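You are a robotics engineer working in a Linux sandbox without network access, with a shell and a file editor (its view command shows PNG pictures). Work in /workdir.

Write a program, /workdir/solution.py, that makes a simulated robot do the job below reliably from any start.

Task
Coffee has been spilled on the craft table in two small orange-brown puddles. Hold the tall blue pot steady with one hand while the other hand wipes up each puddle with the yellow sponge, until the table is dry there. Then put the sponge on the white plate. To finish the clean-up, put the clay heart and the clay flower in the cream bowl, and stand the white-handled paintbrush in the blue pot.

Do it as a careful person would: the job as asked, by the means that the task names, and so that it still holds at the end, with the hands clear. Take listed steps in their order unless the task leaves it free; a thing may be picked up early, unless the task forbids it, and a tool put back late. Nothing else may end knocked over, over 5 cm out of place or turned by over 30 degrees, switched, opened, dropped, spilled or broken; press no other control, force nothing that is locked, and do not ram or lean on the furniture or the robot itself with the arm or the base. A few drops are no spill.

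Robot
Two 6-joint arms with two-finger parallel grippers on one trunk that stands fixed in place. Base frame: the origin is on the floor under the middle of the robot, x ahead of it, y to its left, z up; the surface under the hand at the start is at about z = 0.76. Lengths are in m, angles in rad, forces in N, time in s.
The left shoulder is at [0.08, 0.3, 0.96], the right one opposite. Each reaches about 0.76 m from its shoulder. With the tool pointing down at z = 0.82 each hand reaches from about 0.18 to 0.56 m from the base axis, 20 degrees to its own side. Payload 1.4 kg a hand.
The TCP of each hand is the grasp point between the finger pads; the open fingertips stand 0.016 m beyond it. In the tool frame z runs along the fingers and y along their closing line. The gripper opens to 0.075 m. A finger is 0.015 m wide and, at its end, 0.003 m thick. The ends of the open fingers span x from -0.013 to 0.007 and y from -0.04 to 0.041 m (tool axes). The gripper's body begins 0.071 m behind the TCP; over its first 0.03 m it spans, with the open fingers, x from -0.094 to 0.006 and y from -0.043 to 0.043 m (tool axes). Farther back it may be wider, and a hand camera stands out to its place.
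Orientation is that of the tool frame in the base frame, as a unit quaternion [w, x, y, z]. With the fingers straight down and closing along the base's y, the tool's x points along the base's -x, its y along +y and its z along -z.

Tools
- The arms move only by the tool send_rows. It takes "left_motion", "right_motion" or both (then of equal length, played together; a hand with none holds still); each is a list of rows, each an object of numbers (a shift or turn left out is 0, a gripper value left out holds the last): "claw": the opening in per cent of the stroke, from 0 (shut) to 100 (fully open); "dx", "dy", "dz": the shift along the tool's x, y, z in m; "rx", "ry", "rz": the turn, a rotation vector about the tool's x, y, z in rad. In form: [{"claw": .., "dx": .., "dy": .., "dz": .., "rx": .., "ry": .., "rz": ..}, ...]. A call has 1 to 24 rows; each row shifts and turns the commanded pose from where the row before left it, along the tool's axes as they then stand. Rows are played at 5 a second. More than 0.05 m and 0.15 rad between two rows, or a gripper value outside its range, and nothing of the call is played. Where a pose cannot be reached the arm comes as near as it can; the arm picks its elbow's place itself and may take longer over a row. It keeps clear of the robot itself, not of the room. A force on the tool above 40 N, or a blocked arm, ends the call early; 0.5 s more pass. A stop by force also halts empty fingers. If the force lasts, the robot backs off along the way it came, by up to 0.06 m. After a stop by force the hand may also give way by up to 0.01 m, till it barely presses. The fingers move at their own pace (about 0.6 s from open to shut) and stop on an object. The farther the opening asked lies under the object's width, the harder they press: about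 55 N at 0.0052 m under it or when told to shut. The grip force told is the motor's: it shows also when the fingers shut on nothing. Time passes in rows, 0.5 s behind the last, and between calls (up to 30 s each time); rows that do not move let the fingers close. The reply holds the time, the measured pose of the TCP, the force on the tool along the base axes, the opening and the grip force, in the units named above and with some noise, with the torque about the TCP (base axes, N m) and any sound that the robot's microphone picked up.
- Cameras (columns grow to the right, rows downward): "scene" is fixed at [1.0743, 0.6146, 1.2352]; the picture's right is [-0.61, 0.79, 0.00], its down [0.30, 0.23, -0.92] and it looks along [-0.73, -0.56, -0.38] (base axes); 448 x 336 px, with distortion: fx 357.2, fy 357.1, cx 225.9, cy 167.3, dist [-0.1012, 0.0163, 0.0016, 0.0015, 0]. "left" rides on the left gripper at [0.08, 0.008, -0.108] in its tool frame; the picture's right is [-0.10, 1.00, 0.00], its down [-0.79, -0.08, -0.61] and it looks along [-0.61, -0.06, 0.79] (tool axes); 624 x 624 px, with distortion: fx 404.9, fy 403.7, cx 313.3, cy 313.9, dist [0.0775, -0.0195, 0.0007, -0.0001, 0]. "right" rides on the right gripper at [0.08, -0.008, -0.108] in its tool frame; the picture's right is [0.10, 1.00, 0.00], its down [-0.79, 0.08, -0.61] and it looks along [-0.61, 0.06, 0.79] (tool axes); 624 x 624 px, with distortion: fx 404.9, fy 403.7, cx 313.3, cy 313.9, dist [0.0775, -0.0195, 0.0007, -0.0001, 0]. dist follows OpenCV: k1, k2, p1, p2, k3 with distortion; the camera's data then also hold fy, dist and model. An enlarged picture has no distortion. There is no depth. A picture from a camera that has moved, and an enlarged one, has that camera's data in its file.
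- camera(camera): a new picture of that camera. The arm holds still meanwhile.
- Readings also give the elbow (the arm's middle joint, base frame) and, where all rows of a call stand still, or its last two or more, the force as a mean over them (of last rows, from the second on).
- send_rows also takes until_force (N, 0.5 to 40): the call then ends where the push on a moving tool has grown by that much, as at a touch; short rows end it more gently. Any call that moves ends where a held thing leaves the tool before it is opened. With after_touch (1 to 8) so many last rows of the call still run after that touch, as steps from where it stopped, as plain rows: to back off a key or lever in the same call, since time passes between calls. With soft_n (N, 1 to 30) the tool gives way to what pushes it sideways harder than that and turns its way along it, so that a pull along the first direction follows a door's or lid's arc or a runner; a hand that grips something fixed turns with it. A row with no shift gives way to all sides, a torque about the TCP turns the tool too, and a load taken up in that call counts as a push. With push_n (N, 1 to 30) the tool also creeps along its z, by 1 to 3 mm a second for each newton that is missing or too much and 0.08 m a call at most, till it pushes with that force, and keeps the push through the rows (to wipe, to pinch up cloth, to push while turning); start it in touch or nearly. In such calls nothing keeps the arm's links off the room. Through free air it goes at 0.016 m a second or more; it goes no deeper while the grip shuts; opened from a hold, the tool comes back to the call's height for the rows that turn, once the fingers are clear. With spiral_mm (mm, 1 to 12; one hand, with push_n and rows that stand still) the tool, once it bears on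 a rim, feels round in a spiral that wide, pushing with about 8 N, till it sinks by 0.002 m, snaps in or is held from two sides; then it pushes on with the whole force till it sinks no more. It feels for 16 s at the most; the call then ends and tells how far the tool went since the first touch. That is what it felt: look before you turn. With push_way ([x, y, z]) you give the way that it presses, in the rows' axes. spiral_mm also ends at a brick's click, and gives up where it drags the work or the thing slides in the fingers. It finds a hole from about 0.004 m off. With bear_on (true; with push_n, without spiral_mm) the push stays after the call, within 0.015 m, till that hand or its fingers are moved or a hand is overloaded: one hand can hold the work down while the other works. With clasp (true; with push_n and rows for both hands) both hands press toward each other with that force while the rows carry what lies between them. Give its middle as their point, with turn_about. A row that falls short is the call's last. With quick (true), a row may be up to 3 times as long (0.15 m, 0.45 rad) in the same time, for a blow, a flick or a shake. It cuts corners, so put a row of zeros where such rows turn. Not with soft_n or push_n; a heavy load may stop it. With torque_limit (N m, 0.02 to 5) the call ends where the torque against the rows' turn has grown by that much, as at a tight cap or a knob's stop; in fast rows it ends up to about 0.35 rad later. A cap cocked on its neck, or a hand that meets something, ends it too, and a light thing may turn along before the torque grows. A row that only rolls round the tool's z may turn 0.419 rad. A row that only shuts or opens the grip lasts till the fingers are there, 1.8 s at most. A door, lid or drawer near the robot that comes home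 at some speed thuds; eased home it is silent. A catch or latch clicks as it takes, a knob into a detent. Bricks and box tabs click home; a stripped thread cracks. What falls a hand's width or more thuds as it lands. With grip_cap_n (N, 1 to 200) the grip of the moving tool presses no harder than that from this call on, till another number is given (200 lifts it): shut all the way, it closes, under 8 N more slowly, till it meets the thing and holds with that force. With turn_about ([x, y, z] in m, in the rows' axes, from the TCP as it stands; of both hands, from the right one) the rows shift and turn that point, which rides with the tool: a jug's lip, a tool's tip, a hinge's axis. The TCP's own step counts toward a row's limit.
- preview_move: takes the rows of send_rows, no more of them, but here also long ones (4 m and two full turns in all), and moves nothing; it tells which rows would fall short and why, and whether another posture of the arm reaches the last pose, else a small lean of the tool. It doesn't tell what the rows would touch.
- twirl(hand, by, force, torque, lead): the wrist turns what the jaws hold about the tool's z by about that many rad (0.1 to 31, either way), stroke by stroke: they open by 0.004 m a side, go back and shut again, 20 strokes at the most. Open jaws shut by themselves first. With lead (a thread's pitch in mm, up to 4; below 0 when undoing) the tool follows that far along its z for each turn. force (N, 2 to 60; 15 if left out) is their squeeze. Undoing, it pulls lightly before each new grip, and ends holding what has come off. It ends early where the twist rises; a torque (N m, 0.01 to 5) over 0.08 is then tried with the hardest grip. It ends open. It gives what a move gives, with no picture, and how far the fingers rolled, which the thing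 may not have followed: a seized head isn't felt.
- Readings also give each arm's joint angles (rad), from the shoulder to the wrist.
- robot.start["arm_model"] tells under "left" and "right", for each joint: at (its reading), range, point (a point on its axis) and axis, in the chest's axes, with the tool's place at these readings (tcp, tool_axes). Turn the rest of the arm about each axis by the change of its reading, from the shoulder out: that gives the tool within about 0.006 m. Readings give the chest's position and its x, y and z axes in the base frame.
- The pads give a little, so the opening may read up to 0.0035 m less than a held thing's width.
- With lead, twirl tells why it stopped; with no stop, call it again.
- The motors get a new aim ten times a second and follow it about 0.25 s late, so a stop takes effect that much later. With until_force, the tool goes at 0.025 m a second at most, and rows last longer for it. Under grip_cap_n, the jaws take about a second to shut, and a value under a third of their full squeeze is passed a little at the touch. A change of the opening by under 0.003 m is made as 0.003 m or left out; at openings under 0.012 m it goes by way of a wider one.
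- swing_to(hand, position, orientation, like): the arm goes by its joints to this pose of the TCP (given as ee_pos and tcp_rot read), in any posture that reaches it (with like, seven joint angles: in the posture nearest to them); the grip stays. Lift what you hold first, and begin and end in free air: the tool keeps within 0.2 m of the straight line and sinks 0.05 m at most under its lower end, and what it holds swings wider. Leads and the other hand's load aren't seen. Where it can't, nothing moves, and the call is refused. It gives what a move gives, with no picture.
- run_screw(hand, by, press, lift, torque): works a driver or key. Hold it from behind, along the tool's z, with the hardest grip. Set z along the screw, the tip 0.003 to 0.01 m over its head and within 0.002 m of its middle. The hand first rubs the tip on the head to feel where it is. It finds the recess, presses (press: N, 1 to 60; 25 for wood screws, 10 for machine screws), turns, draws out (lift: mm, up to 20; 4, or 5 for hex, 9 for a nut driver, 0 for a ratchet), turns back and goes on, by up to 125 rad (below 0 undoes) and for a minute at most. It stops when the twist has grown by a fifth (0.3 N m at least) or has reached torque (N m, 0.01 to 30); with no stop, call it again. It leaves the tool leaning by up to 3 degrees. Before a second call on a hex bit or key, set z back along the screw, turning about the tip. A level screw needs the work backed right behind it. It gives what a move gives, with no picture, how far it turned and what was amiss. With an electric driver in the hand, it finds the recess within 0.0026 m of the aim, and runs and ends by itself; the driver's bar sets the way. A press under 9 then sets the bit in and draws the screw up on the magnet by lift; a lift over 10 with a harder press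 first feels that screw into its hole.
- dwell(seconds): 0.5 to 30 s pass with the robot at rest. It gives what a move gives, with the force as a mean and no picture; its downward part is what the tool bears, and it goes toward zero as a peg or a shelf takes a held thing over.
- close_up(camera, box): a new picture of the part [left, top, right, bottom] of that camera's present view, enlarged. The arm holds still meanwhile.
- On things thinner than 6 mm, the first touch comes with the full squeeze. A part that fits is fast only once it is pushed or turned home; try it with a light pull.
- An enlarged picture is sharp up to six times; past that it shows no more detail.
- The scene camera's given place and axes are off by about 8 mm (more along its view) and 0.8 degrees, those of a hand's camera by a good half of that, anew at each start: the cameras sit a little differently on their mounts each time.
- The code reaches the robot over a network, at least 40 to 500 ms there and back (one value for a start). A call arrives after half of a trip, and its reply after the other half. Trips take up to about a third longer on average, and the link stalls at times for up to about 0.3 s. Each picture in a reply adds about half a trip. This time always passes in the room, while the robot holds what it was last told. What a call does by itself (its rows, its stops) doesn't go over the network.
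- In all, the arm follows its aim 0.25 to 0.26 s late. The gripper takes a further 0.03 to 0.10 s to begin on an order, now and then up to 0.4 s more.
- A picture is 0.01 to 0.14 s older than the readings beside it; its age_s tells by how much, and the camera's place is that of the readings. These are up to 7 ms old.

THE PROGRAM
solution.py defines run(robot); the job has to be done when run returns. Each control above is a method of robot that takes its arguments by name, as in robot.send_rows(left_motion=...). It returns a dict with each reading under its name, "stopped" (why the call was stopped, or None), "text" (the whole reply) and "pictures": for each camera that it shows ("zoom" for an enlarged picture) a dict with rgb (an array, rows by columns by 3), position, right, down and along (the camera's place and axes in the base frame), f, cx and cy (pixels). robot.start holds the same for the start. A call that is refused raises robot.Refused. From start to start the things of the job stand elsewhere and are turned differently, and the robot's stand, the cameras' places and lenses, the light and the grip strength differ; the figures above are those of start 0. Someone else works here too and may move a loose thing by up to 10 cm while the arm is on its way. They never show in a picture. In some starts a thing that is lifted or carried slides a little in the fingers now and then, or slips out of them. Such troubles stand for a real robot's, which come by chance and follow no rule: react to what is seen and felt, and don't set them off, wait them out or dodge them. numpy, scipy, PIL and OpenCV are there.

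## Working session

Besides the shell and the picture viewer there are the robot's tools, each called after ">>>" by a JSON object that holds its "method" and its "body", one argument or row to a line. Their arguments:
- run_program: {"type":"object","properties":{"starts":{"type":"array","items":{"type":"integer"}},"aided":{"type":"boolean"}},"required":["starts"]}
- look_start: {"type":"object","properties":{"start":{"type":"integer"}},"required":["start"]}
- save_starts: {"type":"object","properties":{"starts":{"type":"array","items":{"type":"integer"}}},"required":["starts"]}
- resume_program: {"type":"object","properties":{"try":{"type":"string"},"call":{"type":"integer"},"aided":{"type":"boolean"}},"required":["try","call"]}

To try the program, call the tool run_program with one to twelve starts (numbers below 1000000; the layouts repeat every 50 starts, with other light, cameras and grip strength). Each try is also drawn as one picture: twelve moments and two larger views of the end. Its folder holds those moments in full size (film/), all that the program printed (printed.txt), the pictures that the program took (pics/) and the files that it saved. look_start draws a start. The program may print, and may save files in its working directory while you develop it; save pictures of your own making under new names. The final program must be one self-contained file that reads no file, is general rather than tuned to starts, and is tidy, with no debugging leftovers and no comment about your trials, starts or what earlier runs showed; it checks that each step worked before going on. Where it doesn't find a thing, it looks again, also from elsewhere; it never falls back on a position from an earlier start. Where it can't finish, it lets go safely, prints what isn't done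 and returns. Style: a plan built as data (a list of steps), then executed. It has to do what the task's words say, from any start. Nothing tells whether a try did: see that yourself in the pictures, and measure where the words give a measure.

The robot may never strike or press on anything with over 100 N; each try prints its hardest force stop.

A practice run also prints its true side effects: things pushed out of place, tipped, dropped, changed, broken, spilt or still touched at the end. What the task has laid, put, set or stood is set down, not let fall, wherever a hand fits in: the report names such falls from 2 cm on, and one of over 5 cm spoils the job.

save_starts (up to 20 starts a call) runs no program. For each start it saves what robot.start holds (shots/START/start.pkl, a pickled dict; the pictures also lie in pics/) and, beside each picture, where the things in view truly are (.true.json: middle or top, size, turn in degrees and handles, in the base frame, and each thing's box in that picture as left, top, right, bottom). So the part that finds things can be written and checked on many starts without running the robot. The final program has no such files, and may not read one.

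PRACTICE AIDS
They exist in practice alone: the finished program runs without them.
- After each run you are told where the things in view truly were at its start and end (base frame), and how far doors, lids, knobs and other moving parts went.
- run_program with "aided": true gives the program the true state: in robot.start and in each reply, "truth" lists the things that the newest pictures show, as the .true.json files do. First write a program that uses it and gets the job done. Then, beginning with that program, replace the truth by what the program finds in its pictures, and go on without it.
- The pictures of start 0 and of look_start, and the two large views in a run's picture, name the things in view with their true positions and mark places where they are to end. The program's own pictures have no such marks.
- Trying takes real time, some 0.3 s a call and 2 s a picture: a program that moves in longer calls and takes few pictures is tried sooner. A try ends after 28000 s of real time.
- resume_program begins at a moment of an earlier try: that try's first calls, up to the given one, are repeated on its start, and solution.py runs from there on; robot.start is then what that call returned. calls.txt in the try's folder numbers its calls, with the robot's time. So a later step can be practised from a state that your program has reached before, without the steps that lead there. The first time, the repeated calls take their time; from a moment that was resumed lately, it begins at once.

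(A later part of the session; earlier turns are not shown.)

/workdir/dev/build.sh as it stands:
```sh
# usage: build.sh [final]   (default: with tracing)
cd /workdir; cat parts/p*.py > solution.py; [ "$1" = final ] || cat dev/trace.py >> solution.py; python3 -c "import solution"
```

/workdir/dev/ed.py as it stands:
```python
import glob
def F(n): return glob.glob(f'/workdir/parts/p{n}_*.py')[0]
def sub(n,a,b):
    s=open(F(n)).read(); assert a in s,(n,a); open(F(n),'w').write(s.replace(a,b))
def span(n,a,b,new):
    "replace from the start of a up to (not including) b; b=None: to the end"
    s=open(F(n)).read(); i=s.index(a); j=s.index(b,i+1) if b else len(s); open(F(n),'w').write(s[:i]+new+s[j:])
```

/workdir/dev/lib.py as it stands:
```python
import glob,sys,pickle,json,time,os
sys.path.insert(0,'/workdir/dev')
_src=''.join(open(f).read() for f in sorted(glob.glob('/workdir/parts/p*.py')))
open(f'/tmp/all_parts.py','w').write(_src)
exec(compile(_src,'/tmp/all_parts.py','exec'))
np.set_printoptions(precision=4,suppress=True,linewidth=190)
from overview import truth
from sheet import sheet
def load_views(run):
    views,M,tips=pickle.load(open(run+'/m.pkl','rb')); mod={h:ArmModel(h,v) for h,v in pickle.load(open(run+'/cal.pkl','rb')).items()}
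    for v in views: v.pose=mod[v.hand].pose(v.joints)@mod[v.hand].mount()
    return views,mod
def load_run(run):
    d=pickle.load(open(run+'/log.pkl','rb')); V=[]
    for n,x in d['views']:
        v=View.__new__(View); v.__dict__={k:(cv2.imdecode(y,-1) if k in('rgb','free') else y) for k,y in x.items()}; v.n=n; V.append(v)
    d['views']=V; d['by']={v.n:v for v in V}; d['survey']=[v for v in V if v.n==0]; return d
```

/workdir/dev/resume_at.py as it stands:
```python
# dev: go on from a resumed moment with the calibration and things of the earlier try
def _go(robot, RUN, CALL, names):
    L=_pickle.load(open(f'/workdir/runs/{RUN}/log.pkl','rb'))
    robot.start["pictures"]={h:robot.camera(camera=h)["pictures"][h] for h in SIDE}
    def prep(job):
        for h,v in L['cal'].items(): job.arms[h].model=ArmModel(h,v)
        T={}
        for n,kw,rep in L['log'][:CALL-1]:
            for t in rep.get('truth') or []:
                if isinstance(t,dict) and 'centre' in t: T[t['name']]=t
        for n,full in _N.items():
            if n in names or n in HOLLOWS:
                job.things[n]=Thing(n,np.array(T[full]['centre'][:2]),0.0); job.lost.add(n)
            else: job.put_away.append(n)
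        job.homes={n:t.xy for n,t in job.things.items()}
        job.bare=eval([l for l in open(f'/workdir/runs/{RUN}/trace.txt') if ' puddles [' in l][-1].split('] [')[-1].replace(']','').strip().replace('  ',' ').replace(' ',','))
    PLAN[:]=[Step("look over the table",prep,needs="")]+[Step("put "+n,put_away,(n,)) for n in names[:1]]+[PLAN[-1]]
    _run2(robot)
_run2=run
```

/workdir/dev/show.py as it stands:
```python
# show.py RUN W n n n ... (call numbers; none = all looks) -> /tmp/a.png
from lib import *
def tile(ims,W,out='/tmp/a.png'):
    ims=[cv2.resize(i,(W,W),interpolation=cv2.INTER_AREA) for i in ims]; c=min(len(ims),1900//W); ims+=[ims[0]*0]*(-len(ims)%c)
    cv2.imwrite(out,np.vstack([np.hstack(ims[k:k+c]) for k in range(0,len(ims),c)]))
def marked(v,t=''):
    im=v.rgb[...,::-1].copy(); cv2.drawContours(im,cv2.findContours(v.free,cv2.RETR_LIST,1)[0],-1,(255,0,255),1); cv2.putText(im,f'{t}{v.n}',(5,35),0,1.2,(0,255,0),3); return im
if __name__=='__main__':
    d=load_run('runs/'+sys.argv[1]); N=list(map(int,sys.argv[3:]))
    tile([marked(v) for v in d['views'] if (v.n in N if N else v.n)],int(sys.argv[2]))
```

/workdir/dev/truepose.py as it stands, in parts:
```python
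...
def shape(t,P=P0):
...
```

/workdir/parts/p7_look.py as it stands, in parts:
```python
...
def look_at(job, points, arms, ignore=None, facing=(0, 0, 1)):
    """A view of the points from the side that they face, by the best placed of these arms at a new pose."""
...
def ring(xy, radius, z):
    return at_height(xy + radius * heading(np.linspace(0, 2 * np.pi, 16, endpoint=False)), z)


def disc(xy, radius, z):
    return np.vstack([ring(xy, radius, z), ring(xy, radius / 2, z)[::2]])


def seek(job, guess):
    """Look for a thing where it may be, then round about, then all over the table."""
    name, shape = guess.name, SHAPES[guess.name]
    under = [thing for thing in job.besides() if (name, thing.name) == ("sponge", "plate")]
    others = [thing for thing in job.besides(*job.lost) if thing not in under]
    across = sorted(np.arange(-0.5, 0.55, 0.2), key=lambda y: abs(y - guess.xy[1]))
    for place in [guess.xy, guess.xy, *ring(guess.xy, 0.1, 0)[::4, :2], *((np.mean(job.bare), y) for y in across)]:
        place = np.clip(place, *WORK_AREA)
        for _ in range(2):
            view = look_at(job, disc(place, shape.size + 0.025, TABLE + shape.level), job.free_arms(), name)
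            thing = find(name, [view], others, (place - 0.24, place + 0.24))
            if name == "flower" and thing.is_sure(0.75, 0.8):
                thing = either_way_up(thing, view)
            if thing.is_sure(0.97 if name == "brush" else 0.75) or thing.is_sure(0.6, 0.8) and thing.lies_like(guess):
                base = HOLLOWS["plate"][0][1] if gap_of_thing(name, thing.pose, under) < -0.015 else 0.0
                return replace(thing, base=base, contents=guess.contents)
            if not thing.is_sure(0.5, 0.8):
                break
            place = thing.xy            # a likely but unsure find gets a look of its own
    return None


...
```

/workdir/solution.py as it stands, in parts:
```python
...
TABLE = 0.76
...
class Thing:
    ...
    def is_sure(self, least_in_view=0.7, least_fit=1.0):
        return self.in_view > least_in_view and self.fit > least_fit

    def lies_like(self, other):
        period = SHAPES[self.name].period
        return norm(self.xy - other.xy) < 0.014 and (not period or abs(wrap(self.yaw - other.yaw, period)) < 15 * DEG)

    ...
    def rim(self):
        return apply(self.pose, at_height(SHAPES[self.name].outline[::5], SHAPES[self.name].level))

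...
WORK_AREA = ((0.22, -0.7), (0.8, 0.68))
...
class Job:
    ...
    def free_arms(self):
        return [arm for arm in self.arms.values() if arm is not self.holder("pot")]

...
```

>>> {"method": "run_program", "body": {
  "starts": [168,169,171,172,174,175,176,178,179,181,182,183],
  "aided": true
}}

```text
start 168: the program ran to its end; ended at 497 s after 249 calls; force stops 0; side effects: none; picture: runs/029_start168/film.png
truly, at the start (base frame, m): brush pot middle [0.507, -0.073, 0.808], turned 69.0 degrees; sponge middle [0.492, 0.183, 0.776]; side plate middle [0.544, 0.421, 0.77], turned 11.0 degrees; clay heart middle [0.592, -0.185, 0.766], turned 9.0 degrees; cereal bowl middle [0.588, -0.353, 0.794], turned -75.0 degrees; clay flower middle [0.625, -0.015, 0.777], turned 69.0 degrees; flat paintbrush middle [0.423, -0.267, 0.764], turned 97.0 degrees; brush pot top [0.507, -0.073, 0.764], turned 69.0 degrees
truly, at the end (base frame, m): brush pot middle [0.507, -0.073, 0.808], turned 69.0 degrees; sponge middle [0.542, 0.426, 0.782]; side plate middle [0.544, 0.421, 0.77], turned 11.0 degrees; cereal bowl middle [0.588, -0.353, 0.794], turned -75.0 degrees; clay flower middle [0.591, -0.352, 0.798], turned 56.0 degrees; flat paintbrush middle [0.516, -0.301, 0.764], turned 106.0 degrees; brush pot top [0.507, -0.073, 0.764], turned 69.0 degrees; red paint dish middle [0.6, -0.58, 0.773], turned 180.0 degrees; fine paintbrush middle [0.48, -0.683, 0.764], turned -89.0 degrees; right table drawer middle [0.579, -0.29, 0.653], slid to 0.0 (shut 0.0, open 0.33)
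truly, parts that move: left table drawer slides from 0 (shut) to 330 (open) mm: 0 at the start, 0 to 0 on the way, 0 at the end; right table drawer slides from 0 (shut) to 330 (open) mm: 0 at the start, 0 to 0 on the way, 0 at the end; silver bottle flip lid turns from 0 (shut) to 150 (open) degrees: -0 at the start, -0 to -0 on the way, -0 at the end; raw sienna bottle flip lid turns from 0 (shut) to 150 (open) degrees: 0 at the start, 0 to 0 on the way, 0 at the end
put the clay flower in the bowl: the flower is not seen where it was
stand the paintbrush in the pot: the brush is not seen where it was
stand the paintbrush in the pot: the brush is nowhere to be seen
Not done: stand the paintbrush in the pot
cpu 85 MB 386

start 169: the program ran to its end; ended at 384 s after 183 calls; force stops 0; side effects: none; picture: runs/029_start169/film.png
truly, at the start (base frame, m): brush pot middle [0.464, -0.201, 0.808], turned -26.0 degrees; sponge middle [0.498, 0.09, 0.776]; side plate middle [0.452, 0.35, 0.77], turned 44.0 degrees; clay heart middle [0.64, -0.275, 0.766], turned 180.0 degrees; cereal bowl middle [0.527, -0.446, 0.794], turned 94.0 degrees; clay flower middle [0.608, -0.166, 0.777], turned -86.0 degrees; flat paintbrush middle [0.487, -0.268, 0.764], turned 180.0 degrees; brush pot top [0.464, -0.201, 0.764], turned -26.0 degrees
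truly, at the end (base frame, m): brush pot middle [0.465, -0.2, 0.808], turned -27.0 degrees; sponge middle [0.456, 0.351, 0.782]; side plate middle [0.452, 0.35, 0.77], turned 44.0 degrees; clay heart middle [0.526, -0.444, 0.774], turned -107.0 degrees; cereal bowl middle [0.527, -0.446, 0.794], turned 94.0 degrees; clay flower middle [0.53, -0.448, 0.798], turned 165.0 degrees; flat paintbrush middle [0.46, -0.221, 0.845], turned -117.0 degrees; brush pot top [0.465, -0.2, 0.764], turned -27.0 degrees; right table drawer middle [0.579, -0.39, 0.653], slid to 0.0 (shut 0.0, open 0.33)
truly, parts that move: left table drawer slides from 0 (shut) to 330 (open) mm: 0 at the start, 0 to 0 on the way, 0 at the end; right table drawer slides from 0 (shut) to 330 (open) mm: 0 at the start, 0 to 0 on the way, 0 at the end; silver bottle flip lid turns from 0 (shut) to 150 (open) degrees: -0 at the start, -0 to -0 on the way, -0 at the end; raw sienna bottle flip lid turns from 0 (shut) to 150 (open) degrees: 0 at the start, 0 to 0 on the way, 0 at the end
All done.
cpu 44 MB 393

start 171: the program ran to its end; ended at 456 s after 202 calls; force stops 0; side effects: none; picture: runs/029_start171/film.png
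truly, at the start (base frame, m): brush pot middle [0.511, -0.091, 0.808], turned -43.0 degrees; sponge middle [0.487, 0.193, 0.776]; side plate middle [0.583, 0.467, 0.77], turned 14.0 degrees; clay heart middle [0.64, -0.175, 0.766], turned 180.0 degrees; cereal bowl middle [0.551, -0.403, 0.794], turned -7.0 degrees; clay flower middle [0.618, -0.034, 0.777], turned -88.0 degrees; flat paintbrush middle [0.43, -0.175, 0.764], turned 94.0 degrees; brush pot top [0.511, -0.091, 0.764], turned -43.0 degrees; fine paintbrush middle [0.48, -0.683, 0.764], turned -89.0 degrees; wide paintbrush middle [0.52, -0.683, 0.764], turned -89.0 degrees; red paint dish middle [0.6, -0.58, 0.773], turned 180.0 degrees
truly, at the end (base frame, m): brush pot middle [0.512, -0.092, 0.808], turned -44.0 degrees; sponge middle [0.584, 0.467, 0.782]; side plate middle [0.583, 0.467, 0.77], turned 14.0 degrees; clay heart middle [0.553, -0.403, 0.774], turned -180.0 degrees; cereal bowl middle [0.551, -0.403, 0.794], turned -7.0 degrees; clay flower middle [0.551, -0.403, 0.798], turned -133.0 degrees; flat paintbrush middle [0.523, -0.075, 0.845], turned 55.0 degrees; brush pot top [0.512, -0.092, 0.764], turned -44.0 degrees; fine paintbrush middle [0.48, -0.683, 0.764], turned -89.0 degrees; right table drawer middle [0.579, -0.29, 0.653], slid to 0.0 (shut 0.0, open 0.33)
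truly, parts that move: left table drawer slides from 0 (shut) to 330 (open) mm: 0 at the start, 0 to 0 on the way, 0 at the end; right table drawer slides from 0 (shut) to 330 (open) mm: 0 at the start, 0 to 0 on the way, 0 at the end; silver bottle flip lid turns from 0 (shut) to 150 (open) degrees: -0 at the start, -0 to -0 on the way, -0 at the end; raw sienna bottle flip lid turns from 0 (shut) to 150 (open) degrees: 0 at the start, 0 to 0 on the way, 0 at the end; snow white bottle flip lid turns from 0 (shut) to 150 (open) degrees: -0 at the start, -0 to -0 on the way, -0 at the end
All done.
cpu 56 MB 372

start 172: the program ran to its end; ended at 445 s after 199 calls; force stops 0; side effects: none; picture: runs/029_start172/film.png
truly, at the start (base frame, m): brush pot middle [0.55, -0.171, 0.808], turned 103.0 degrees; sponge middle [0.553, 0.081, 0.776]; side plate middle [0.497, 0.314, 0.77], turned 82.0 degrees; clay heart middle [0.69, -0.275, 0.766], turned 180.0 degrees; cereal bowl middle [0.621, -0.415, 0.794], turned 16.0 degrees; clay flower middle [0.678, -0.139, 0.777], turned -139.0 degrees; flat paintbrush middle [0.475, -0.289, 0.764], turned -97.0 degrees; brush pot top [0.55, -0.171, 0.764], turned 103.0 degrees
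truly, at the end (base frame, m): brush pot middle [0.556, -0.163, 0.808], turned 93.0 degrees; sponge middle [0.496, 0.315, 0.782]; side plate middle [0.497, 0.314, 0.77], turned 82.0 degrees; cereal bowl middle [0.621, -0.415, 0.794], turned 16.0 degrees; clay flower middle [0.621, -0.414, 0.798], turned -118.0 degrees; flat paintbrush middle [0.565, -0.144, 0.845], turned 65.0 degrees; brush pot top [0.556, -0.163, 0.764], turned 93.0 degrees
truly, parts that move: left table drawer slides from 0 (shut) to 330 (open) mm: 0 at the start, 0 to 0 on the way, 0 at the end; right table drawer slides from 0 (shut) to 330 (open) mm: 0 at the start, 0 to 0 on the way, 0 at the end; silver bottle flip lid turns from 0 (shut) to 150 (open) degrees: -0 at the start, -0 to -0 on the way, -0 at the end; raw sienna bottle flip lid turns from 0 (shut) to 150 (open) degrees: 0 at the start, 0 to 0 on the way, 0 at the end; snow white bottle flip lid turns from 0 (shut) to 150 (open) degrees: -0 at the start, -0 to -0 on the way, -0 at the end
All done.
cpu 52 MB 398

start 174: the program ran to its end; ended at 391 s after 184 calls; force stops 0; side effects: none; picture: runs/029_start174/film.png
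truly, at the start (base frame, m): brush pot middle [0.44, -0.2, 0.808], turned 38.0 degrees; sponge middle [0.562, 0.099, 0.776]; side plate middle [0.544, 0.325, 0.77], turned -123.0 degrees; clay heart middle [0.69, -0.275, 0.766], turned 180.0 degrees; cereal bowl middle [0.546, -0.396, 0.794], turned -91.0 degrees; clay flower middle [0.59, -0.19, 0.777], turned -62.0 degrees; flat paintbrush middle [0.537, -0.268, 0.764], turned 180.0 degrees; brush pot top [0.44, -0.2, 0.764], turned 38.0 degrees
truly, at the end (base frame, m): brush pot middle [0.445, -0.198, 0.808], turned 30.0 degrees; sponge middle [0.541, 0.329, 0.782]; side plate middle [0.544, 0.325, 0.77], turned -123.0 degrees; clay heart middle [0.548, -0.396, 0.774], turned -122.0 degrees; cereal bowl middle [0.546, -0.396, 0.794], turned -90.0 degrees; clay flower middle [0.55, -0.39, 0.798], turned -136.0 degrees; flat paintbrush middle [0.433, -0.221, 0.852], turned -132.0 degrees; brush pot top [0.445, -0.198, 0.764], turned 30.0 degrees
truly, parts that move: left table drawer slides from 0 (shut) to 330 (open) mm: 0 at the start, 0 to 0 on the way, 0 at the end; right table drawer slides from 0 (shut) to 330 (open) mm: 0 at the start, 0 to 0 on the way, 0 at the end; silver bottle flip lid turns from 0 (shut) to 150 (open) degrees: -0 at the start, -0 to -0 on the way, -0 at the end; raw sienna bottle flip lid turns from 0 (shut) to 150 (open) degrees: 0 at the start, 0 to 0 on the way, 0 at the end
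All done.
cpu 43 MB 395

start 175: the program ran to its end; ended at 438 s after 200 calls; force stops 0; side effects: none; picture: runs/029_start175/film.png
truly, at the start (base frame, m): brush pot middle [0.455, -0.055, 0.808], turned 101.0 degrees; sponge middle [0.501, 0.195, 0.776]; side plate middle [0.465, 0.426, 0.77], turned -39.0 degrees; clay heart middle [0.64, -0.175, 0.766], turned 180.0 degrees; cereal bowl middle [0.48, -0.301, 0.794], turned -6.0 degrees; clay flower middle [0.605, -0.04, 0.777], turned -140.0 degrees; flat paintbrush middle [0.422, -0.172, 0.764], turned 180.0 degrees; brush pot top [0.455, -0.055, 0.764], turned 101.0 degrees
truly, at the end (base frame, m): brush pot middle [0.528, -0.125, 0.808], turned 97.0 degrees; sponge middle [0.464, 0.427, 0.782]; side plate middle [0.465, 0.426, 0.77], turned -39.0 degrees; clay heart middle [0.481, -0.296, 0.774], turned -150.0 degrees; cereal bowl middle [0.48, -0.301, 0.794], turned -6.0 degrees; clay flower middle [0.482, -0.298, 0.798], turned -104.0 degrees; flat paintbrush middle [0.509, -0.114, 0.845], turned 166.0 degrees; brush pot top [0.528, -0.125, 0.764], turned 97.0 degrees; red paint dish middle [0.6, -0.58, 0.773], turned 180.0 degrees; fine paintbrush middle [0.48, -0.683, 0.764], turned -89.0 degrees; right table drawer middle [0.579, -0.29, 0.653], slid to 0.0 (shut 0.0, open 0.33)
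truly, parts that move: left table drawer slides from 0 (shut) to 330 (open) mm: 0 at the start, 0 to 0 on the way, 0 at the end; right table drawer slides from 0 (shut) to 330 (open) mm: 0 at the start, 0 to 0 on the way, 0 at the end; silver bottle flip lid turns from 0 (shut) to 150 (open) degrees: -0 at the start, -0 to -0 on the way, -0 at the end; raw sienna bottle flip lid turns from 0 (shut) to 150 (open) degrees: 0 at the start, 0 to 0 on the way, 0 at the end; snow white bottle flip lid turns from 0 (shut) to 150 (open) degrees: -0 at the start, -0 to -0 on the way, -0 at the end
hold the pot steady: the pot is not seen where it was
All done.
cpu 59 MB 395

start 176: the program ran to its end; ended at 423 s after 191 calls; force stops 0; side effects: none; picture: runs/029_start176/film.png
truly, at the start (base frame, m): brush pot middle [0.481, -0.293, 0.808], turned 32.0 degrees; sponge middle [0.436, 0.142, 0.776]; side plate middle [0.507, 0.379, 0.77], turned -81.0 degrees; clay heart middle [0.572, -0.231, 0.766], turned 93.0 degrees; cereal bowl middle [0.498, -0.433, 0.794], turned 89.0 degrees; clay flower middle [0.581, -0.13, 0.777], turned 180.0 degrees; flat paintbrush middle [0.512, -0.1, 0.764], turned -93.0 degrees; brush pot top [0.481, -0.293, 0.764], turned 32.0 degrees; fine paintbrush middle [0.43, -0.733, 0.764], turned -89.0 degrees; red paint dish middle [0.55, -0.63, 0.773], turned 180.0 degrees; wide paintbrush middle [0.47, -0.733, 0.764], turned -89.0 degrees
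truly, at the end (base frame, m): brush pot middle [0.48, -0.293, 0.808], turned 31.0 degrees; sponge middle [0.507, 0.38, 0.782]; side plate middle [0.507, 0.379, 0.77], turned -81.0 degrees; clay heart middle [0.494, -0.434, 0.774], turned -29.0 degrees; cereal bowl middle [0.498, -0.433, 0.794], turned 89.0 degrees; clay flower middle [0.499, -0.437, 0.798], turned 131.0 degrees; flat paintbrush middle [0.501, -0.291, 0.845], turned 4.0 degrees; brush pot top [0.48, -0.293, 0.764], turned 31.0 degrees; right table drawer middle [0.529, -0.34, 0.653], slid to 0.0 (shut 0.0, open 0.33); red paint dish middle [0.55, -0.63, 0.773], turned 180.0 degrees; fine paintbrush middle [0.43, -0.733, 0.764], turned -89.0 degrees
truly, parts that move: left table drawer slides from 0 (shut) to 330 (open) mm: 0 at the start, 0 to 0 on the way, 0 at the end; right table drawer slides from 0 (shut) to 330 (open) mm: 0 at the start, 0 to 0 on the way, 0 at the end; silver bottle flip lid turns from 0 (shut) to 150 (open) degrees: -0 at the start, -0 to -0 on the way, -0 at the end; raw sienna bottle flip lid turns from 0 (shut) to 150 (open) degrees: 0 at the start, 0 to 0 on the way, 0 at the end; ivory bottle flip lid turns from 0 (shut) to 150 (open) degrees: -0 at the start, -0 to -0 on the way, -0 at the end; snow white bottle flip lid turns from 0 (shut) to 150 (open) degrees: -0 at the start, -0 to -0 on the way, -0 at the end
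All done.
cpu 46 MB 386

start 178: the program ran to its end; ended at 460 s after 214 calls; force stops 0; side effects: none; picture: runs/029_start178/film.png
truly, at the start (base frame, m): brush pot middle [0.534, -0.178, 0.808], turned 159.0 degrees; sponge middle [0.513, 0.094, 0.776]; side plate middle [0.547, 0.363, 0.77], turned 114.0 degrees; clay heart middle [0.596, -0.322, 0.766], turned -152.0 degrees; cereal bowl middle [0.571, -0.454, 0.794], turned 174.0 degrees; clay flower middle [0.631, -0.18, 0.777], turned 180.0 degrees; flat paintbrush middle [0.404, -0.286, 0.764], turned 70.0 degrees; brush pot top [0.534, -0.178, 0.764], turned 159.0 degrees
truly, at the end (base frame, m): brush pot middle [0.502, -0.181, 0.808], turned 164.0 degrees; sponge middle [0.547, 0.367, 0.782]; side plate middle [0.547, 0.363, 0.77], turned 114.0 degrees; cereal bowl middle [0.571, -0.454, 0.794], turned 174.0 degrees; clay flower middle [0.574, -0.459, 0.798], turned 132.0 degrees; flat paintbrush middle [0.515, -0.164, 0.845], turned 53.0 degrees; brush pot top [0.502, -0.181, 0.764], turned 164.0 degrees; right table drawer middle [0.579, -0.39, 0.653], slid to 0.0 (shut 0.0, open 0.33)
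truly, parts that move: left table drawer slides from 0 (shut) to 330 (open) mm: 0 at the start, 0 to 0 on the way, 0 at the end; right table drawer slides from 0 (shut) to 330 (open) mm: 0 at the start, 0 to 0 on the way, 0 at the end; silver bottle flip lid turns from 0 (shut) to 150 (open) degrees: -0 at the start, -0 to -0 on the way, -0 at the end; raw sienna bottle flip lid turns from 0 (shut) to 150 (open) degrees: 0 at the start, 0 to 0 on the way, 0 at the end
stand the paintbrush in the pot: the fingers did not get round the brush
All done.
cpu 58 MB 394

start 179: the program ran to its end; ended at 405 s after 187 calls; force stops 0; side effects: none; picture: runs/029_start179/film.png
truly, at the start (base frame, m): brush pot middle [0.446, -0.121, 0.808], turned 97.0 degrees; sponge middle [0.548, 0.14, 0.776]; side plate middle [0.615, 0.417, 0.77], turned 65.0 degrees; clay heart middle [0.69, -0.225, 0.766], turned 180.0 degrees; cereal bowl middle [0.518, -0.381, 0.794], turned -162.0 degrees; clay flower middle [0.634, -0.131, 0.777], turned 56.0 degrees; flat paintbrush middle [0.542, -0.141, 0.764], turned 81.0 degrees; brush pot top [0.446, -0.121, 0.764], turned 97.0 degrees
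truly, at the end (base frame, m): brush pot middle [0.45, -0.119, 0.808], turned 89.0 degrees; clay heart middle [0.518, -0.378, 0.774], turned -124.0 degrees; cereal bowl middle [0.518, -0.381, 0.794], turned -162.0 degrees; clay flower middle [0.52, -0.381, 0.798], turned 44.0 degrees; flat paintbrush middle [0.461, -0.137, 0.845], turned -48.0 degrees; brush pot top [0.45, -0.119, 0.764], turned 89.0 degrees
truly, parts that move: left table drawer slides from 0 (shut) to 330 (open) mm: 0 at the start, 0 to 0 on the way, 0 at the end; right table drawer slides from 0 (shut) to 330 (open) mm: 0 at the start, 0 to 0 on the way, 0 at the end; silver bottle flip lid turns from 0 (shut) to 150 (open) degrees: -0 at the start, -0 to -0 on the way, -0 at the end; raw sienna bottle flip lid turns from 0 (shut) to 150 (open) degrees: 0 at the start, 0 to 0 on the way, 0 at the end
All done.
cpu 44 MB 373

start 181: the program ran to its end; ended at 361 s after 181 calls; force stops 0; side effects: none; picture: runs/029_start181/film.png
truly, at the start (base frame, m): brush pot middle [0.518, -0.048, 0.808], turned -81.0 degrees; sponge middle [0.544, 0.201, 0.776]; side plate middle [0.514, 0.471, 0.77], turned -42.0 degrees; clay heart middle [0.69, -0.175, 0.766], turned 180.0 degrees; cereal bowl middle [0.512, -0.366, 0.794], turned -127.0 degrees; clay flower middle [0.641, -0.057, 0.777], turned 175.0 degrees; flat paintbrush middle [0.546, -0.156, 0.764], turned -171.0 degrees; brush pot top [0.518, -0.048, 0.764], turned -81.0 degrees
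truly, at the end (base frame, m): brush pot middle [0.522, -0.046, 0.808], turned -87.0 degrees; sponge middle [0.518, 0.466, 0.782]; side plate middle [0.514, 0.471, 0.77], turned -42.0 degrees; clay heart middle [0.514, -0.368, 0.774], turned 149.0 degrees; cereal bowl middle [0.512, -0.367, 0.794], turned -127.0 degrees; clay flower middle [0.515, -0.368, 0.798], turned 163.0 degrees; flat paintbrush middle [0.521, -0.025, 0.845], turned 102.0 degrees; brush pot top [0.522, -0.046, 0.764], turned -87.0 degrees
truly, parts that move: left table drawer slides from 0 (shut) to 330 (open) mm: 0 at the start, 0 to 0 on the way, 0 at the end; right table drawer slides from 0 (shut) to 330 (open) mm: 0 at the start, 0 to 0 on the way, 0 at the end; silver bottle flip lid turns from 0 (shut) to 150 (open) degrees: -0 at the start, -0 to -0 on the way, -0 at the end; raw sienna bottle flip lid turns from 0 (shut) to 150 (open) degrees: 0 at the start, 0 to 0 on the way, 0 at the end; snow white bottle flip lid turns from 0 (shut) to 150 (open) degrees: -0 at the start, -0 to -0 on the way, -0 at the end
All done.
cpu 44 MB 398

start 182: the program ran to its end; ended at 390 s after 185 calls; force stops 0; side effects: none; picture: runs/029_start182/film.png
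truly, at the start (base frame, m): brush pot middle [0.487, -0.219, 0.808], turned 13.0 degrees; sponge middle [0.447, 0.09, 0.776]; side plate middle [0.518, 0.266, 0.77], turned -112.0 degrees; clay heart middle [0.59, -0.275, 0.766], turned 180.0 degrees; cereal bowl middle [0.415, -0.413, 0.794], turned 180.0 degrees; clay flower middle [0.579, -0.101, 0.777], turned 22.0 degrees; flat paintbrush middle [0.343, -0.187, 0.764], turned 60.0 degrees; brush pot top [0.487, -0.219, 0.764], turned 13.0 degrees; fine paintbrush middle [0.43, -0.783, 0.764], turned -89.0 degrees
truly, at the end (base frame, m): brush pot middle [0.488, -0.218, 0.808], turned 14.0 degrees; sponge middle [0.52, 0.265, 0.782]; side plate middle [0.518, 0.266, 0.77], turned -112.0 degrees; clay heart middle [0.422, -0.416, 0.774], turned 91.0 degrees; cereal bowl middle [0.415, -0.413, 0.794], turned 179.0 degrees; clay flower middle [0.416, -0.416, 0.798], turned 55.0 degrees; flat paintbrush middle [0.497, -0.238, 0.845], turned -56.0 degrees; brush pot top [0.488, -0.218, 0.764], turned 14.0 degrees; right table drawer middle [0.529, -0.39, 0.653], slid to 0.0 (shut 0.0, open 0.33); tumbler middle [0.54, 0.66, 0.806], turned 180.0 degrees
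truly, parts that move: left table drawer slides from 0 (shut) to 330 (open) mm: 0 at the start, 0 to 0 on the way, 0 at the end; right table drawer slides from 0 (shut) to 330 (open) mm: 0 at the start, 0 to 0 on the way, 0 at the end; silver bottle flip lid turns from 0 (shut) to 150 (open) degrees: -0 at the start, -0 to -0 on the way, -0 at the end; raw sienna bottle flip lid turns from 0 (shut) to 150 (open) degrees: 0 at the start, 0 to 0 on the way, 0 at the end
All done.
cpu 42 MB 373

start 183: the program ran to its end; ended at 469 s after 203 calls; force stops 0; side effects: none; picture: runs/029_start183/film.png
truly, at the start (base frame, m): brush pot middle [0.597, -0.154, 0.808], turned -84.0 degrees; sponge middle [0.548, 0.14, 0.776]; side plate middle [0.558, 0.334, 0.77], turned -33.0 degrees; clay heart middle [0.69, -0.251, 0.766], turned 125.0 degrees; cereal bowl middle [0.638, -0.4, 0.794], turned -114.0 degrees; clay flower middle [0.678, -0.026, 0.777], turned 170.0 degrees; flat paintbrush middle [0.454, -0.284, 0.764], turned 112.0 degrees; brush pot top [0.597, -0.154, 0.764], turned -84.0 degrees
truly, at the end (base frame, m): brush pot middle [0.595, -0.152, 0.808], turned -80.0 degrees; sponge middle [0.558, 0.336, 0.782]; side plate middle [0.558, 0.334, 0.77], turned -33.0 degrees; cereal bowl middle [0.638, -0.4, 0.794], turned -113.0 degrees; clay flower middle [0.638, -0.401, 0.798], turned 168.0 degrees; flat paintbrush middle [0.616, -0.151, 0.845], turned 0.0 degrees; brush pot top [0.595, -0.152, 0.764], turned -80.0 degrees
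truly, parts that move: left table drawer slides from 0 (shut) to 330 (open) mm: 0 at the start, 0 to 0 on the way, 0 at the end; right table drawer slides from 0 (shut) to 330 (open) mm: 0 at the start, 0 to 0 on the way, 0 at the end; silver bottle flip lid turns from 0 (shut) to 150 (open) degrees: -0 at the start, -0 to -0 on the way, -0 at the end; raw sienna bottle flip lid turns from 0 (shut) to 150 (open) degrees: 0 at the start, 0 to 0 on the way, 0 at the end
put the clay heart in the bowl: stopped in row 11 (right hand): the held thing left the tool; the commanded pose is now the measured one
All done.
cpu 43 MB 377
```

```bash
cd /workdir && cat > dev/t.sh <<'EOF'
echo "== $1"; sed -n "/STEP $2/,/STEP $3/p" /workdir/runs/$1/trace.txt | grep -v "flower(-\?0.0" | cut -c1-150
EOF
sh dev/t.sh 029_start168 stand take; sh dev/t.sh 029_start174 stand take;  sh dev/t.sh 029_start178 stand take
```

```text
== 029_start168
[197] STEP stand the paintbrush in the pot
[198] grasp brush right w7 tilt-5 c0.1 [0.034 0.   ]
[201]    see brush(0.423,-0.263,98) s1.07 v0.82
[202]    TRUTH moved brush [ 0.423 -0.267  0.764] [ 0.514 -0.3    0.764] 105.0 0
[204]    see brush(0.422,-0.258,92) s0.02 v0.74
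[204]    see brush(0.517,-0.297,107) s1.37 v0.40
stand the paintbrush in the pot: the brush is not seen where it was
[207]    see pot(0.505,-0.070,0) s1.07 v1.00
[209]    see bowl(0.586,-0.354,0) s0.79 v1.00
[211]    see brush(0.513,-0.298,106) s1.13 v0.60
[213]    see brush(0.512,-0.300,106) s1.11 v0.60
[215]    see brush(0.513,-0.298,107) s1.13 v0.59
[217]    see brush(0.512,-0.300,106) s1.13 v0.59
[219]    see brush(0.513,-0.298,106) s1.15 v0.59
[221]    see brush(0.512,-0.300,106) s1.13 v0.60
[223]    see brush(0.662,0.041,89) s0.04 v1.00
[225]    see brush(0.515,-0.301,107) s1.16 v0.57
[227]    see brush(0.513,-0.300,107) s1.14 v0.58
[229]    see brush(0.513,-0.299,106) s1.11 v0.59
[231]    see brush(0.513,-0.297,106) s1.12 v0.61
[233]    see brush(0.513,-0.298,107) s1.14 v0.59
[235]    see brush(0.512,-0.300,106) s1.11 v0.60
[237]    see brush(0.491,-0.133,-91) s0.63 v0.62
[239]    see brush(0.517,-0.300,110) s1.51 v0.32
[241]    see brush(0.509,-0.573,-2) s0.54 v1.00
[243]    see brush(0.383,0.123,124) s0.12 v1.00
[245]    see brush(0.300,0.455,65) s0.24 v0.58
[247]    see brush(0.673,0.523,-86) s0.03 v0.95
stand the paintbrush in the pot: the brush is nowhere to be seen
[247] STEP put down what is held
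[247] STEP take the hands clear
== 029_start174
[150] STEP stand the paintbrush in the pot
[151] grasp brush right w7 tilt10 c0.1 [ 0.038 -0.   ]
[154]    see brush(0.536,-0.270,179) s1.00 v1.00
[156]    see brush(0.536,-0.270,180) s0.88 v1.00
[161]    held w5.9 F51.6
[162]    inhand brush [ 4. -0.  3.] tilt 2 1 w 0.0059 at [ 0.514 -0.271  0.835]
[164]    inhand brush [-1. -3.  1.] tilt 88 85 w 0.0059 at [ 0.441 -0.193  0.971]
[167]    rod 1.0 -2 1.0
[167]    see pot(0.451,-0.205,0) s1.09 v1.00
[169]    see pot(0.451,-0.205,0) s1.03 v1.00
[171]    see pot(0.451,-0.205,0) s1.00 v1.00
[172]      slide miss [ 0.7 -0.4  0.9]
[173]      slide miss [-0.1 -0.2  5.2]
[175]      slide miss [-0.9  0.8 -2.1]
[176]      slide miss [1.5 0.2 0.8]
[178]    TRUTH moved brush [ 0.442 -0.197  0.856] [ 0.434 -0.195  0.855] 162.0 89
[179]    TRUTH moved brush [ 0.434 -0.195  0.855] [ 0.432 -0.221  0.851] -134.0 108
[181]    brush score 0.98
[181] STEP take the hands clear
== 029_start178
[169] STEP stand the paintbrush in the pot
[170] grasp brush right w7 tilt10 c0.1 [0.017 0.   ]
[173]    see brush(0.405,-0.282,70) s1.06 v0.85
[176]    see brush(0.405,-0.281,70) s1.07 v0.77
stand the paintbrush in the pot: the fingers did not get round the brush
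[180]    see pot(0.502,-0.178,0) s1.09 v1.00
[182]    see bowl(0.569,-0.457,0) s0.89 v1.00
[184]    see brush(0.406,-0.286,70) s1.00 v1.00
[185] grasp brush right w7 tilt15 c0.1 [0.016 0.   ]
[187]    see brush(0.405,-0.282,70) s1.06 v0.83
[190]    see brush(0.405,-0.281,70) s1.06 v0.77
[195]    held w5.9 F52.7
[196]    inhand brush [6. 0. 1.] tilt 0 1 w 0.0059 at [ 0.388 -0.31   0.839]
[197]    inhand brush [11.  3. -3.] tilt 62 62 w 0.0059 at [ 0.523 -0.191  1.042]
[200]    rod 0.96 0 0.96
[200]    see pot(0.504,-0.185,0) s1.04 v1.00
[202]    see pot(0.506,-0.183,0) s0.98 v1.00
[204]    see pot(0.504,-0.185,0) s0.96 v1.00
[205]      slide miss [-1.9  1.2 11.2]
[207]    TRUTH moved brush [ 0.508 -0.177  0.855] [ 0.515 -0.164  0.845] 53.0 59
[212]    brush score 0.7
[212] STEP take the hands clear
```

```bash
cd /workdir && python3 dev/show.py 029_start168 460 211 213 225 239; python3 - <<'EOF'
import cv2,glob
a=cv2.imread('/tmp/a.png'); f=cv2.imread('/workdir/runs/029_start174/film.png')[600:]
f=cv2.resize(f,(a.shape[1],round(f.shape[0]*a.shape[1]/f.shape[1])))
import numpy as np; cv2.imwrite('/tmp/a.png',np.vstack([a,f]))
EOF
```

```text
(no output)
```

View /tmp/a.png

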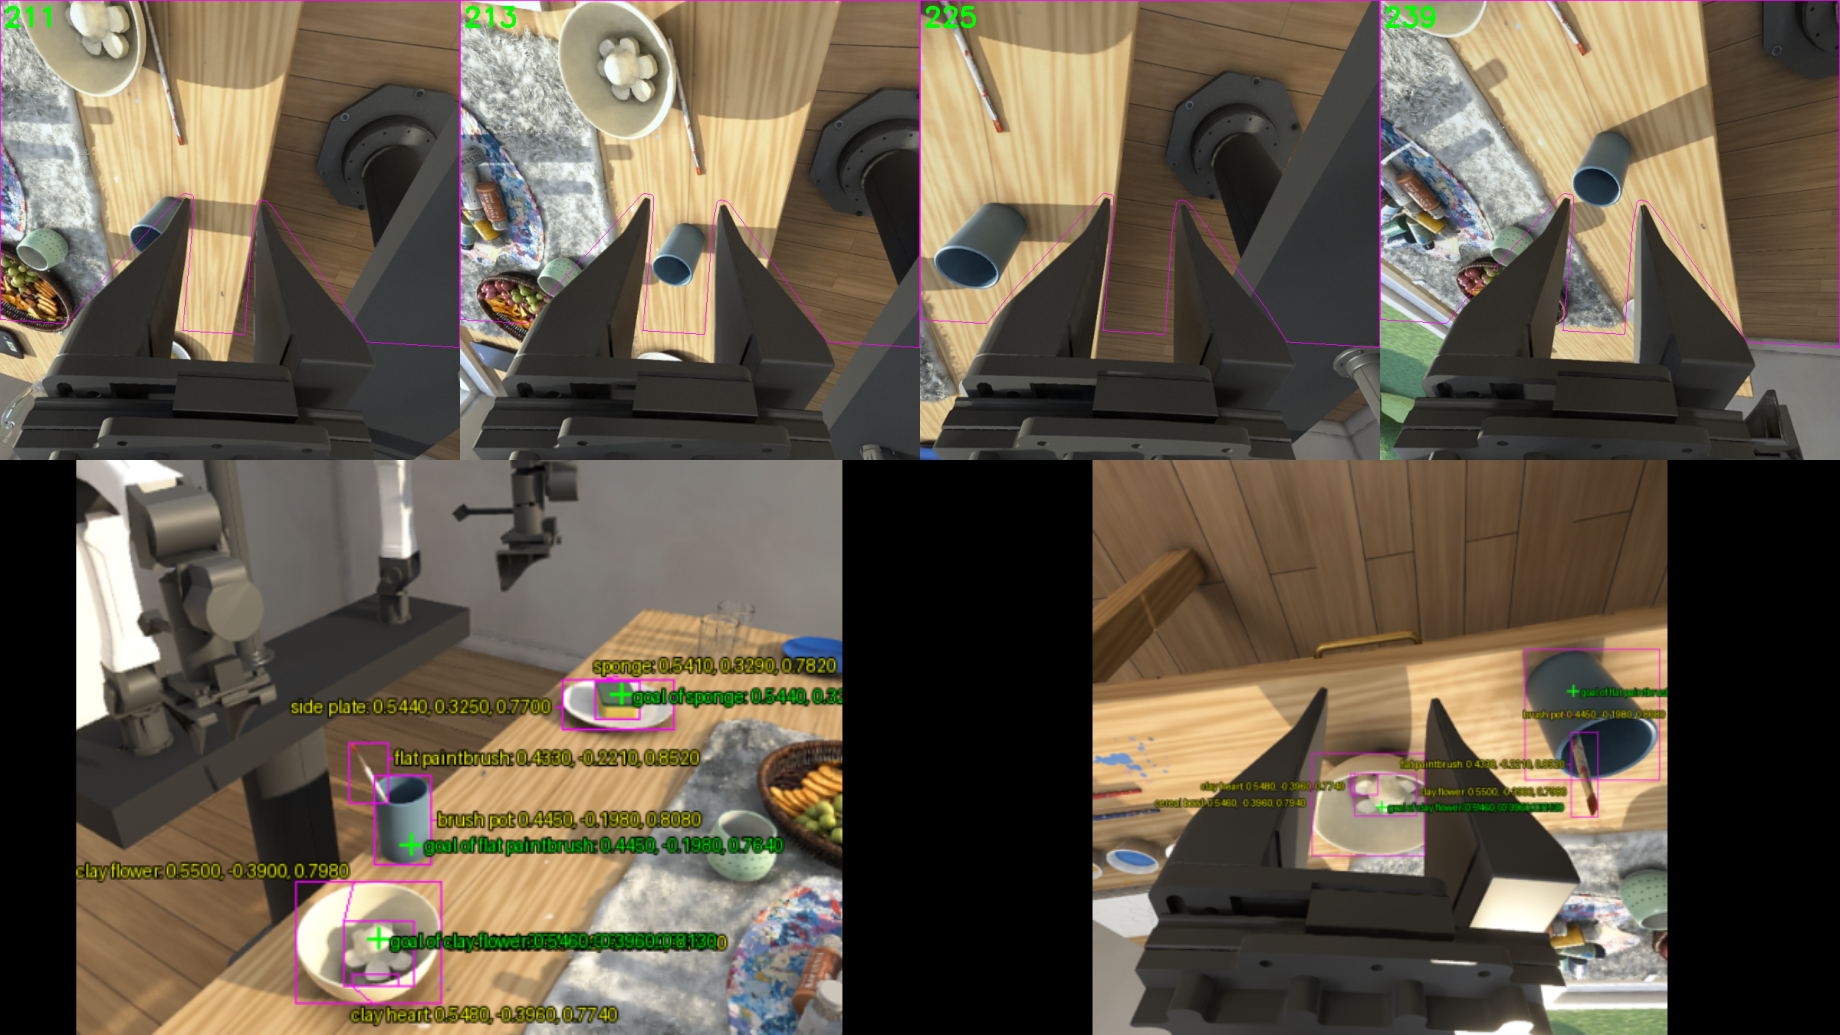

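```bash
cd /workdir && python3 - <<'EOF'
import sys; sys.path.insert(0,'dev')
from ed import *
sub(7,'''        place = np.clip(place, *WORK_AREA)
        for _ in range(2):
            view = look_at(job, disc(place, shape.size + 0.025, TABLE + shape.level), job.free_arms(), name)
''','''        place = np.clip(place, *WORK_AREA)
        points = disc(place, shape.size + 0.025, TABLE + shape.level)
        for _ in range(2):
            view = look_at(job, points, job.free_arms(), name)
''')
sub(7,'''            if thing.is_sure(0.97 if name == "brush" else 0.75) or thing.is_sure(0.6, 0.8) and thing.lies_like(guess):
''','''            if not thing.is_sure(0.5, 0.8):
                break
            if thing.is_sure(0.97 if name == "brush" else 0.75) or thing.lies_like(guess):
''')
sub(7,'''            if not thing.is_sure(0.5, 0.8):
                break
            place = thing.xy            # a likely but unsure find gets a look of its own
''','''            place = thing.xy            # a likely but unsure find gets a look of its own
            points = np.vstack([ring((x, y), 0.012, z)[::4] for x, y, z in thing.rim[::2]])
''')
EOF
sed -n '/^def seek/,/^def locate_all/p' parts/p7_look.py
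sh dev/build.sh; cat dev/resume_at.py >> solution.py; echo 'def run(robot): _go(robot,"029_start168",200,["brush"])' >> solution.py
```

```text
def seek(job, guess):
    """Look for a thing where it may be, then round about, then all over the table."""
    name, shape = guess.name, SHAPES[guess.name]
    under = [thing for thing in job.besides() if (name, thing.name) == ("sponge", "plate")]
    others = [thing for thing in job.besides(*job.lost) if thing not in under]
    across = sorted(np.arange(-0.5, 0.55, 0.2), key=lambda y: abs(y - guess.xy[1]))
    for place in [guess.xy, guess.xy, *ring(guess.xy, 0.1, 0)[::4, :2], *((np.mean(job.bare), y) for y in across)]:
        place = np.clip(place, *WORK_AREA)
        points = disc(place, shape.size + 0.025, TABLE + shape.level)
        for _ in range(2):
            view = look_at(job, points, job.free_arms(), name)
            thing = find(name, [view], others, (place - 0.24, place + 0.24))
            if name == "flower" and thing.is_sure(0.75, 0.8):
                thing = either_way_up(thing, view)
            if not thing.is_sure(0.5, 0.8):
                break
            if thing.is_sure(0.97 if name == "brush" else 0.75) or thing.lies_like(guess):
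                base = HOLLOWS["plate"][0][1] if gap_of_thing(name, thing.pose, under) < -0.015 else 0.0
                return replace(thing, base=base, contents=guess.contents)
            place = thing.xy            # a likely but unsure find gets a look of its own
            points = np.vstack([ring((x, y), 0.012, z)[::4] for x, y, z in thing.rim[::2]])
    return None


def locate_all(job, but=None):
```

>>> {"method": "resume_program", "body": {
  "try": "029_start168",
  "call": 205,
  "aided": true
}}

```text
start 168: the program ran to its end; ended at 509 s after 46 calls; force stops 0; side effects: none; picture: runs/030_start168/film.png
truly, at the start (base frame, m): brush pot middle [0.507, -0.073, 0.808], turned 69.0 degrees; sponge middle [0.492, 0.183, 0.776]; side plate middle [0.544, 0.421, 0.77], turned 11.0 degrees; clay heart middle [0.592, -0.185, 0.766], turned 9.0 degrees; cereal bowl middle [0.588, -0.353, 0.794], turned -75.0 degrees; clay flower middle [0.625, -0.015, 0.777], turned 69.0 degrees; flat paintbrush middle [0.423, -0.267, 0.764], turned 97.0 degrees; brush pot top [0.507, -0.073, 0.764], turned 69.0 degrees
truly, at the end (base frame, m): brush pot middle [0.507, -0.073, 0.808], turned 69.0 degrees; sponge middle [0.542, 0.426, 0.782]; side plate middle [0.544, 0.421, 0.77], turned 11.0 degrees; cereal bowl middle [0.588, -0.353, 0.794], turned -75.0 degrees; clay flower middle [0.591, -0.352, 0.798], turned 56.0 degrees; flat paintbrush middle [0.516, -0.301, 0.764], turned 106.0 degrees; brush pot top [0.507, -0.073, 0.764], turned 69.0 degrees; fine paintbrush middle [0.48, -0.683, 0.764], turned -89.0 degrees; red paint dish middle [0.6, -0.58, 0.773], turned 180.0 degrees; left table drawer middle [0.58, 0.43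, 0.653], slid to 0.0 (shut 0.0, open 0.33); right table drawer middle [0.579, -0.29, 0.653], slid to 0.0 (shut 0.0, open 0.33)
truly, parts that move: left table drawer slides from 0 (shut) to 330 (open) mm: 0 at the start, 0 to 0 on the way, 0 at the end; right table drawer slides from 0 (shut) to 330 (open) mm: 0 at the start, 0 to 0 on the way, 0 at the end; silver bottle flip lid turns from 0 (shut) to 150 (open) degrees: -0 at the start, -0 to -0 on the way, -0 at the end; raw sienna bottle flip lid turns from 0 (shut) to 150 (open) degrees: 0 at the start, 0 to 0 on the way, 0 at the end
put brush: the brush is nowhere to be seen
Not done: put brush
cpu 23 MB 219
```

```bash
cd /workdir && cut -c1-100 runs/030_start168/trace.txt | head -24; python3 dev/show.py 030_start168 460 8 10 14 18
```

```text
[0] STEP look over the table
[0] STEP put brush
[2]    see pot(0.506,-0.070,0) s1.09 v1.00
[4]    see bowl(0.585,-0.355,0) s0.84 v1.00
[6]    see plate(0.540,0.422,0) s0.84 v1.00
[8]    see brush(0.513,-0.300,107) s1.13 v0.58
[10]    see brush(0.515,-0.297,107) s1.16 v0.57
[12]    see brush(0.513,-0.300,107) s1.13 v0.58
[14]    see brush(0.513,-0.298,105) s1.14 v0.59
[16]    see brush(0.513,-0.300,106) s1.17 v0.58
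[18]    see brush(0.515,-0.298,107) s1.18 v0.57
[20]    see brush(0.513,-0.298,106) s1.16 v0.58
[22]    see brush(0.514,-0.299,107) s1.04 v0.55
[24]    see brush(0.517,-0.299,110) s1.28 v0.37
[26]    see brush(0.512,-0.299,106) s1.07 v0.57
[28]    see brush(0.512,-0.299,106) s1.17 v0.56
[30]    see brush(0.512,-0.298,106) s1.11 v0.60
[32]    see brush(0.515,-0.297,107) s1.18 v0.57
[34]    see brush(0.477,-0.133,-82) s0.44 v0.90
[36]    see brush(0.508,-0.573,-2) s0.53 v1.00
[38]    see brush(0.265,0.126,-136) s0.24 v1.00
[40]    see brush(0.344,0.219,93) s0.05 v0.76
[42]    see brush(0.641,0.637,95) s0.35 v0.82
put brush: the brush is nowhere to be seen
```

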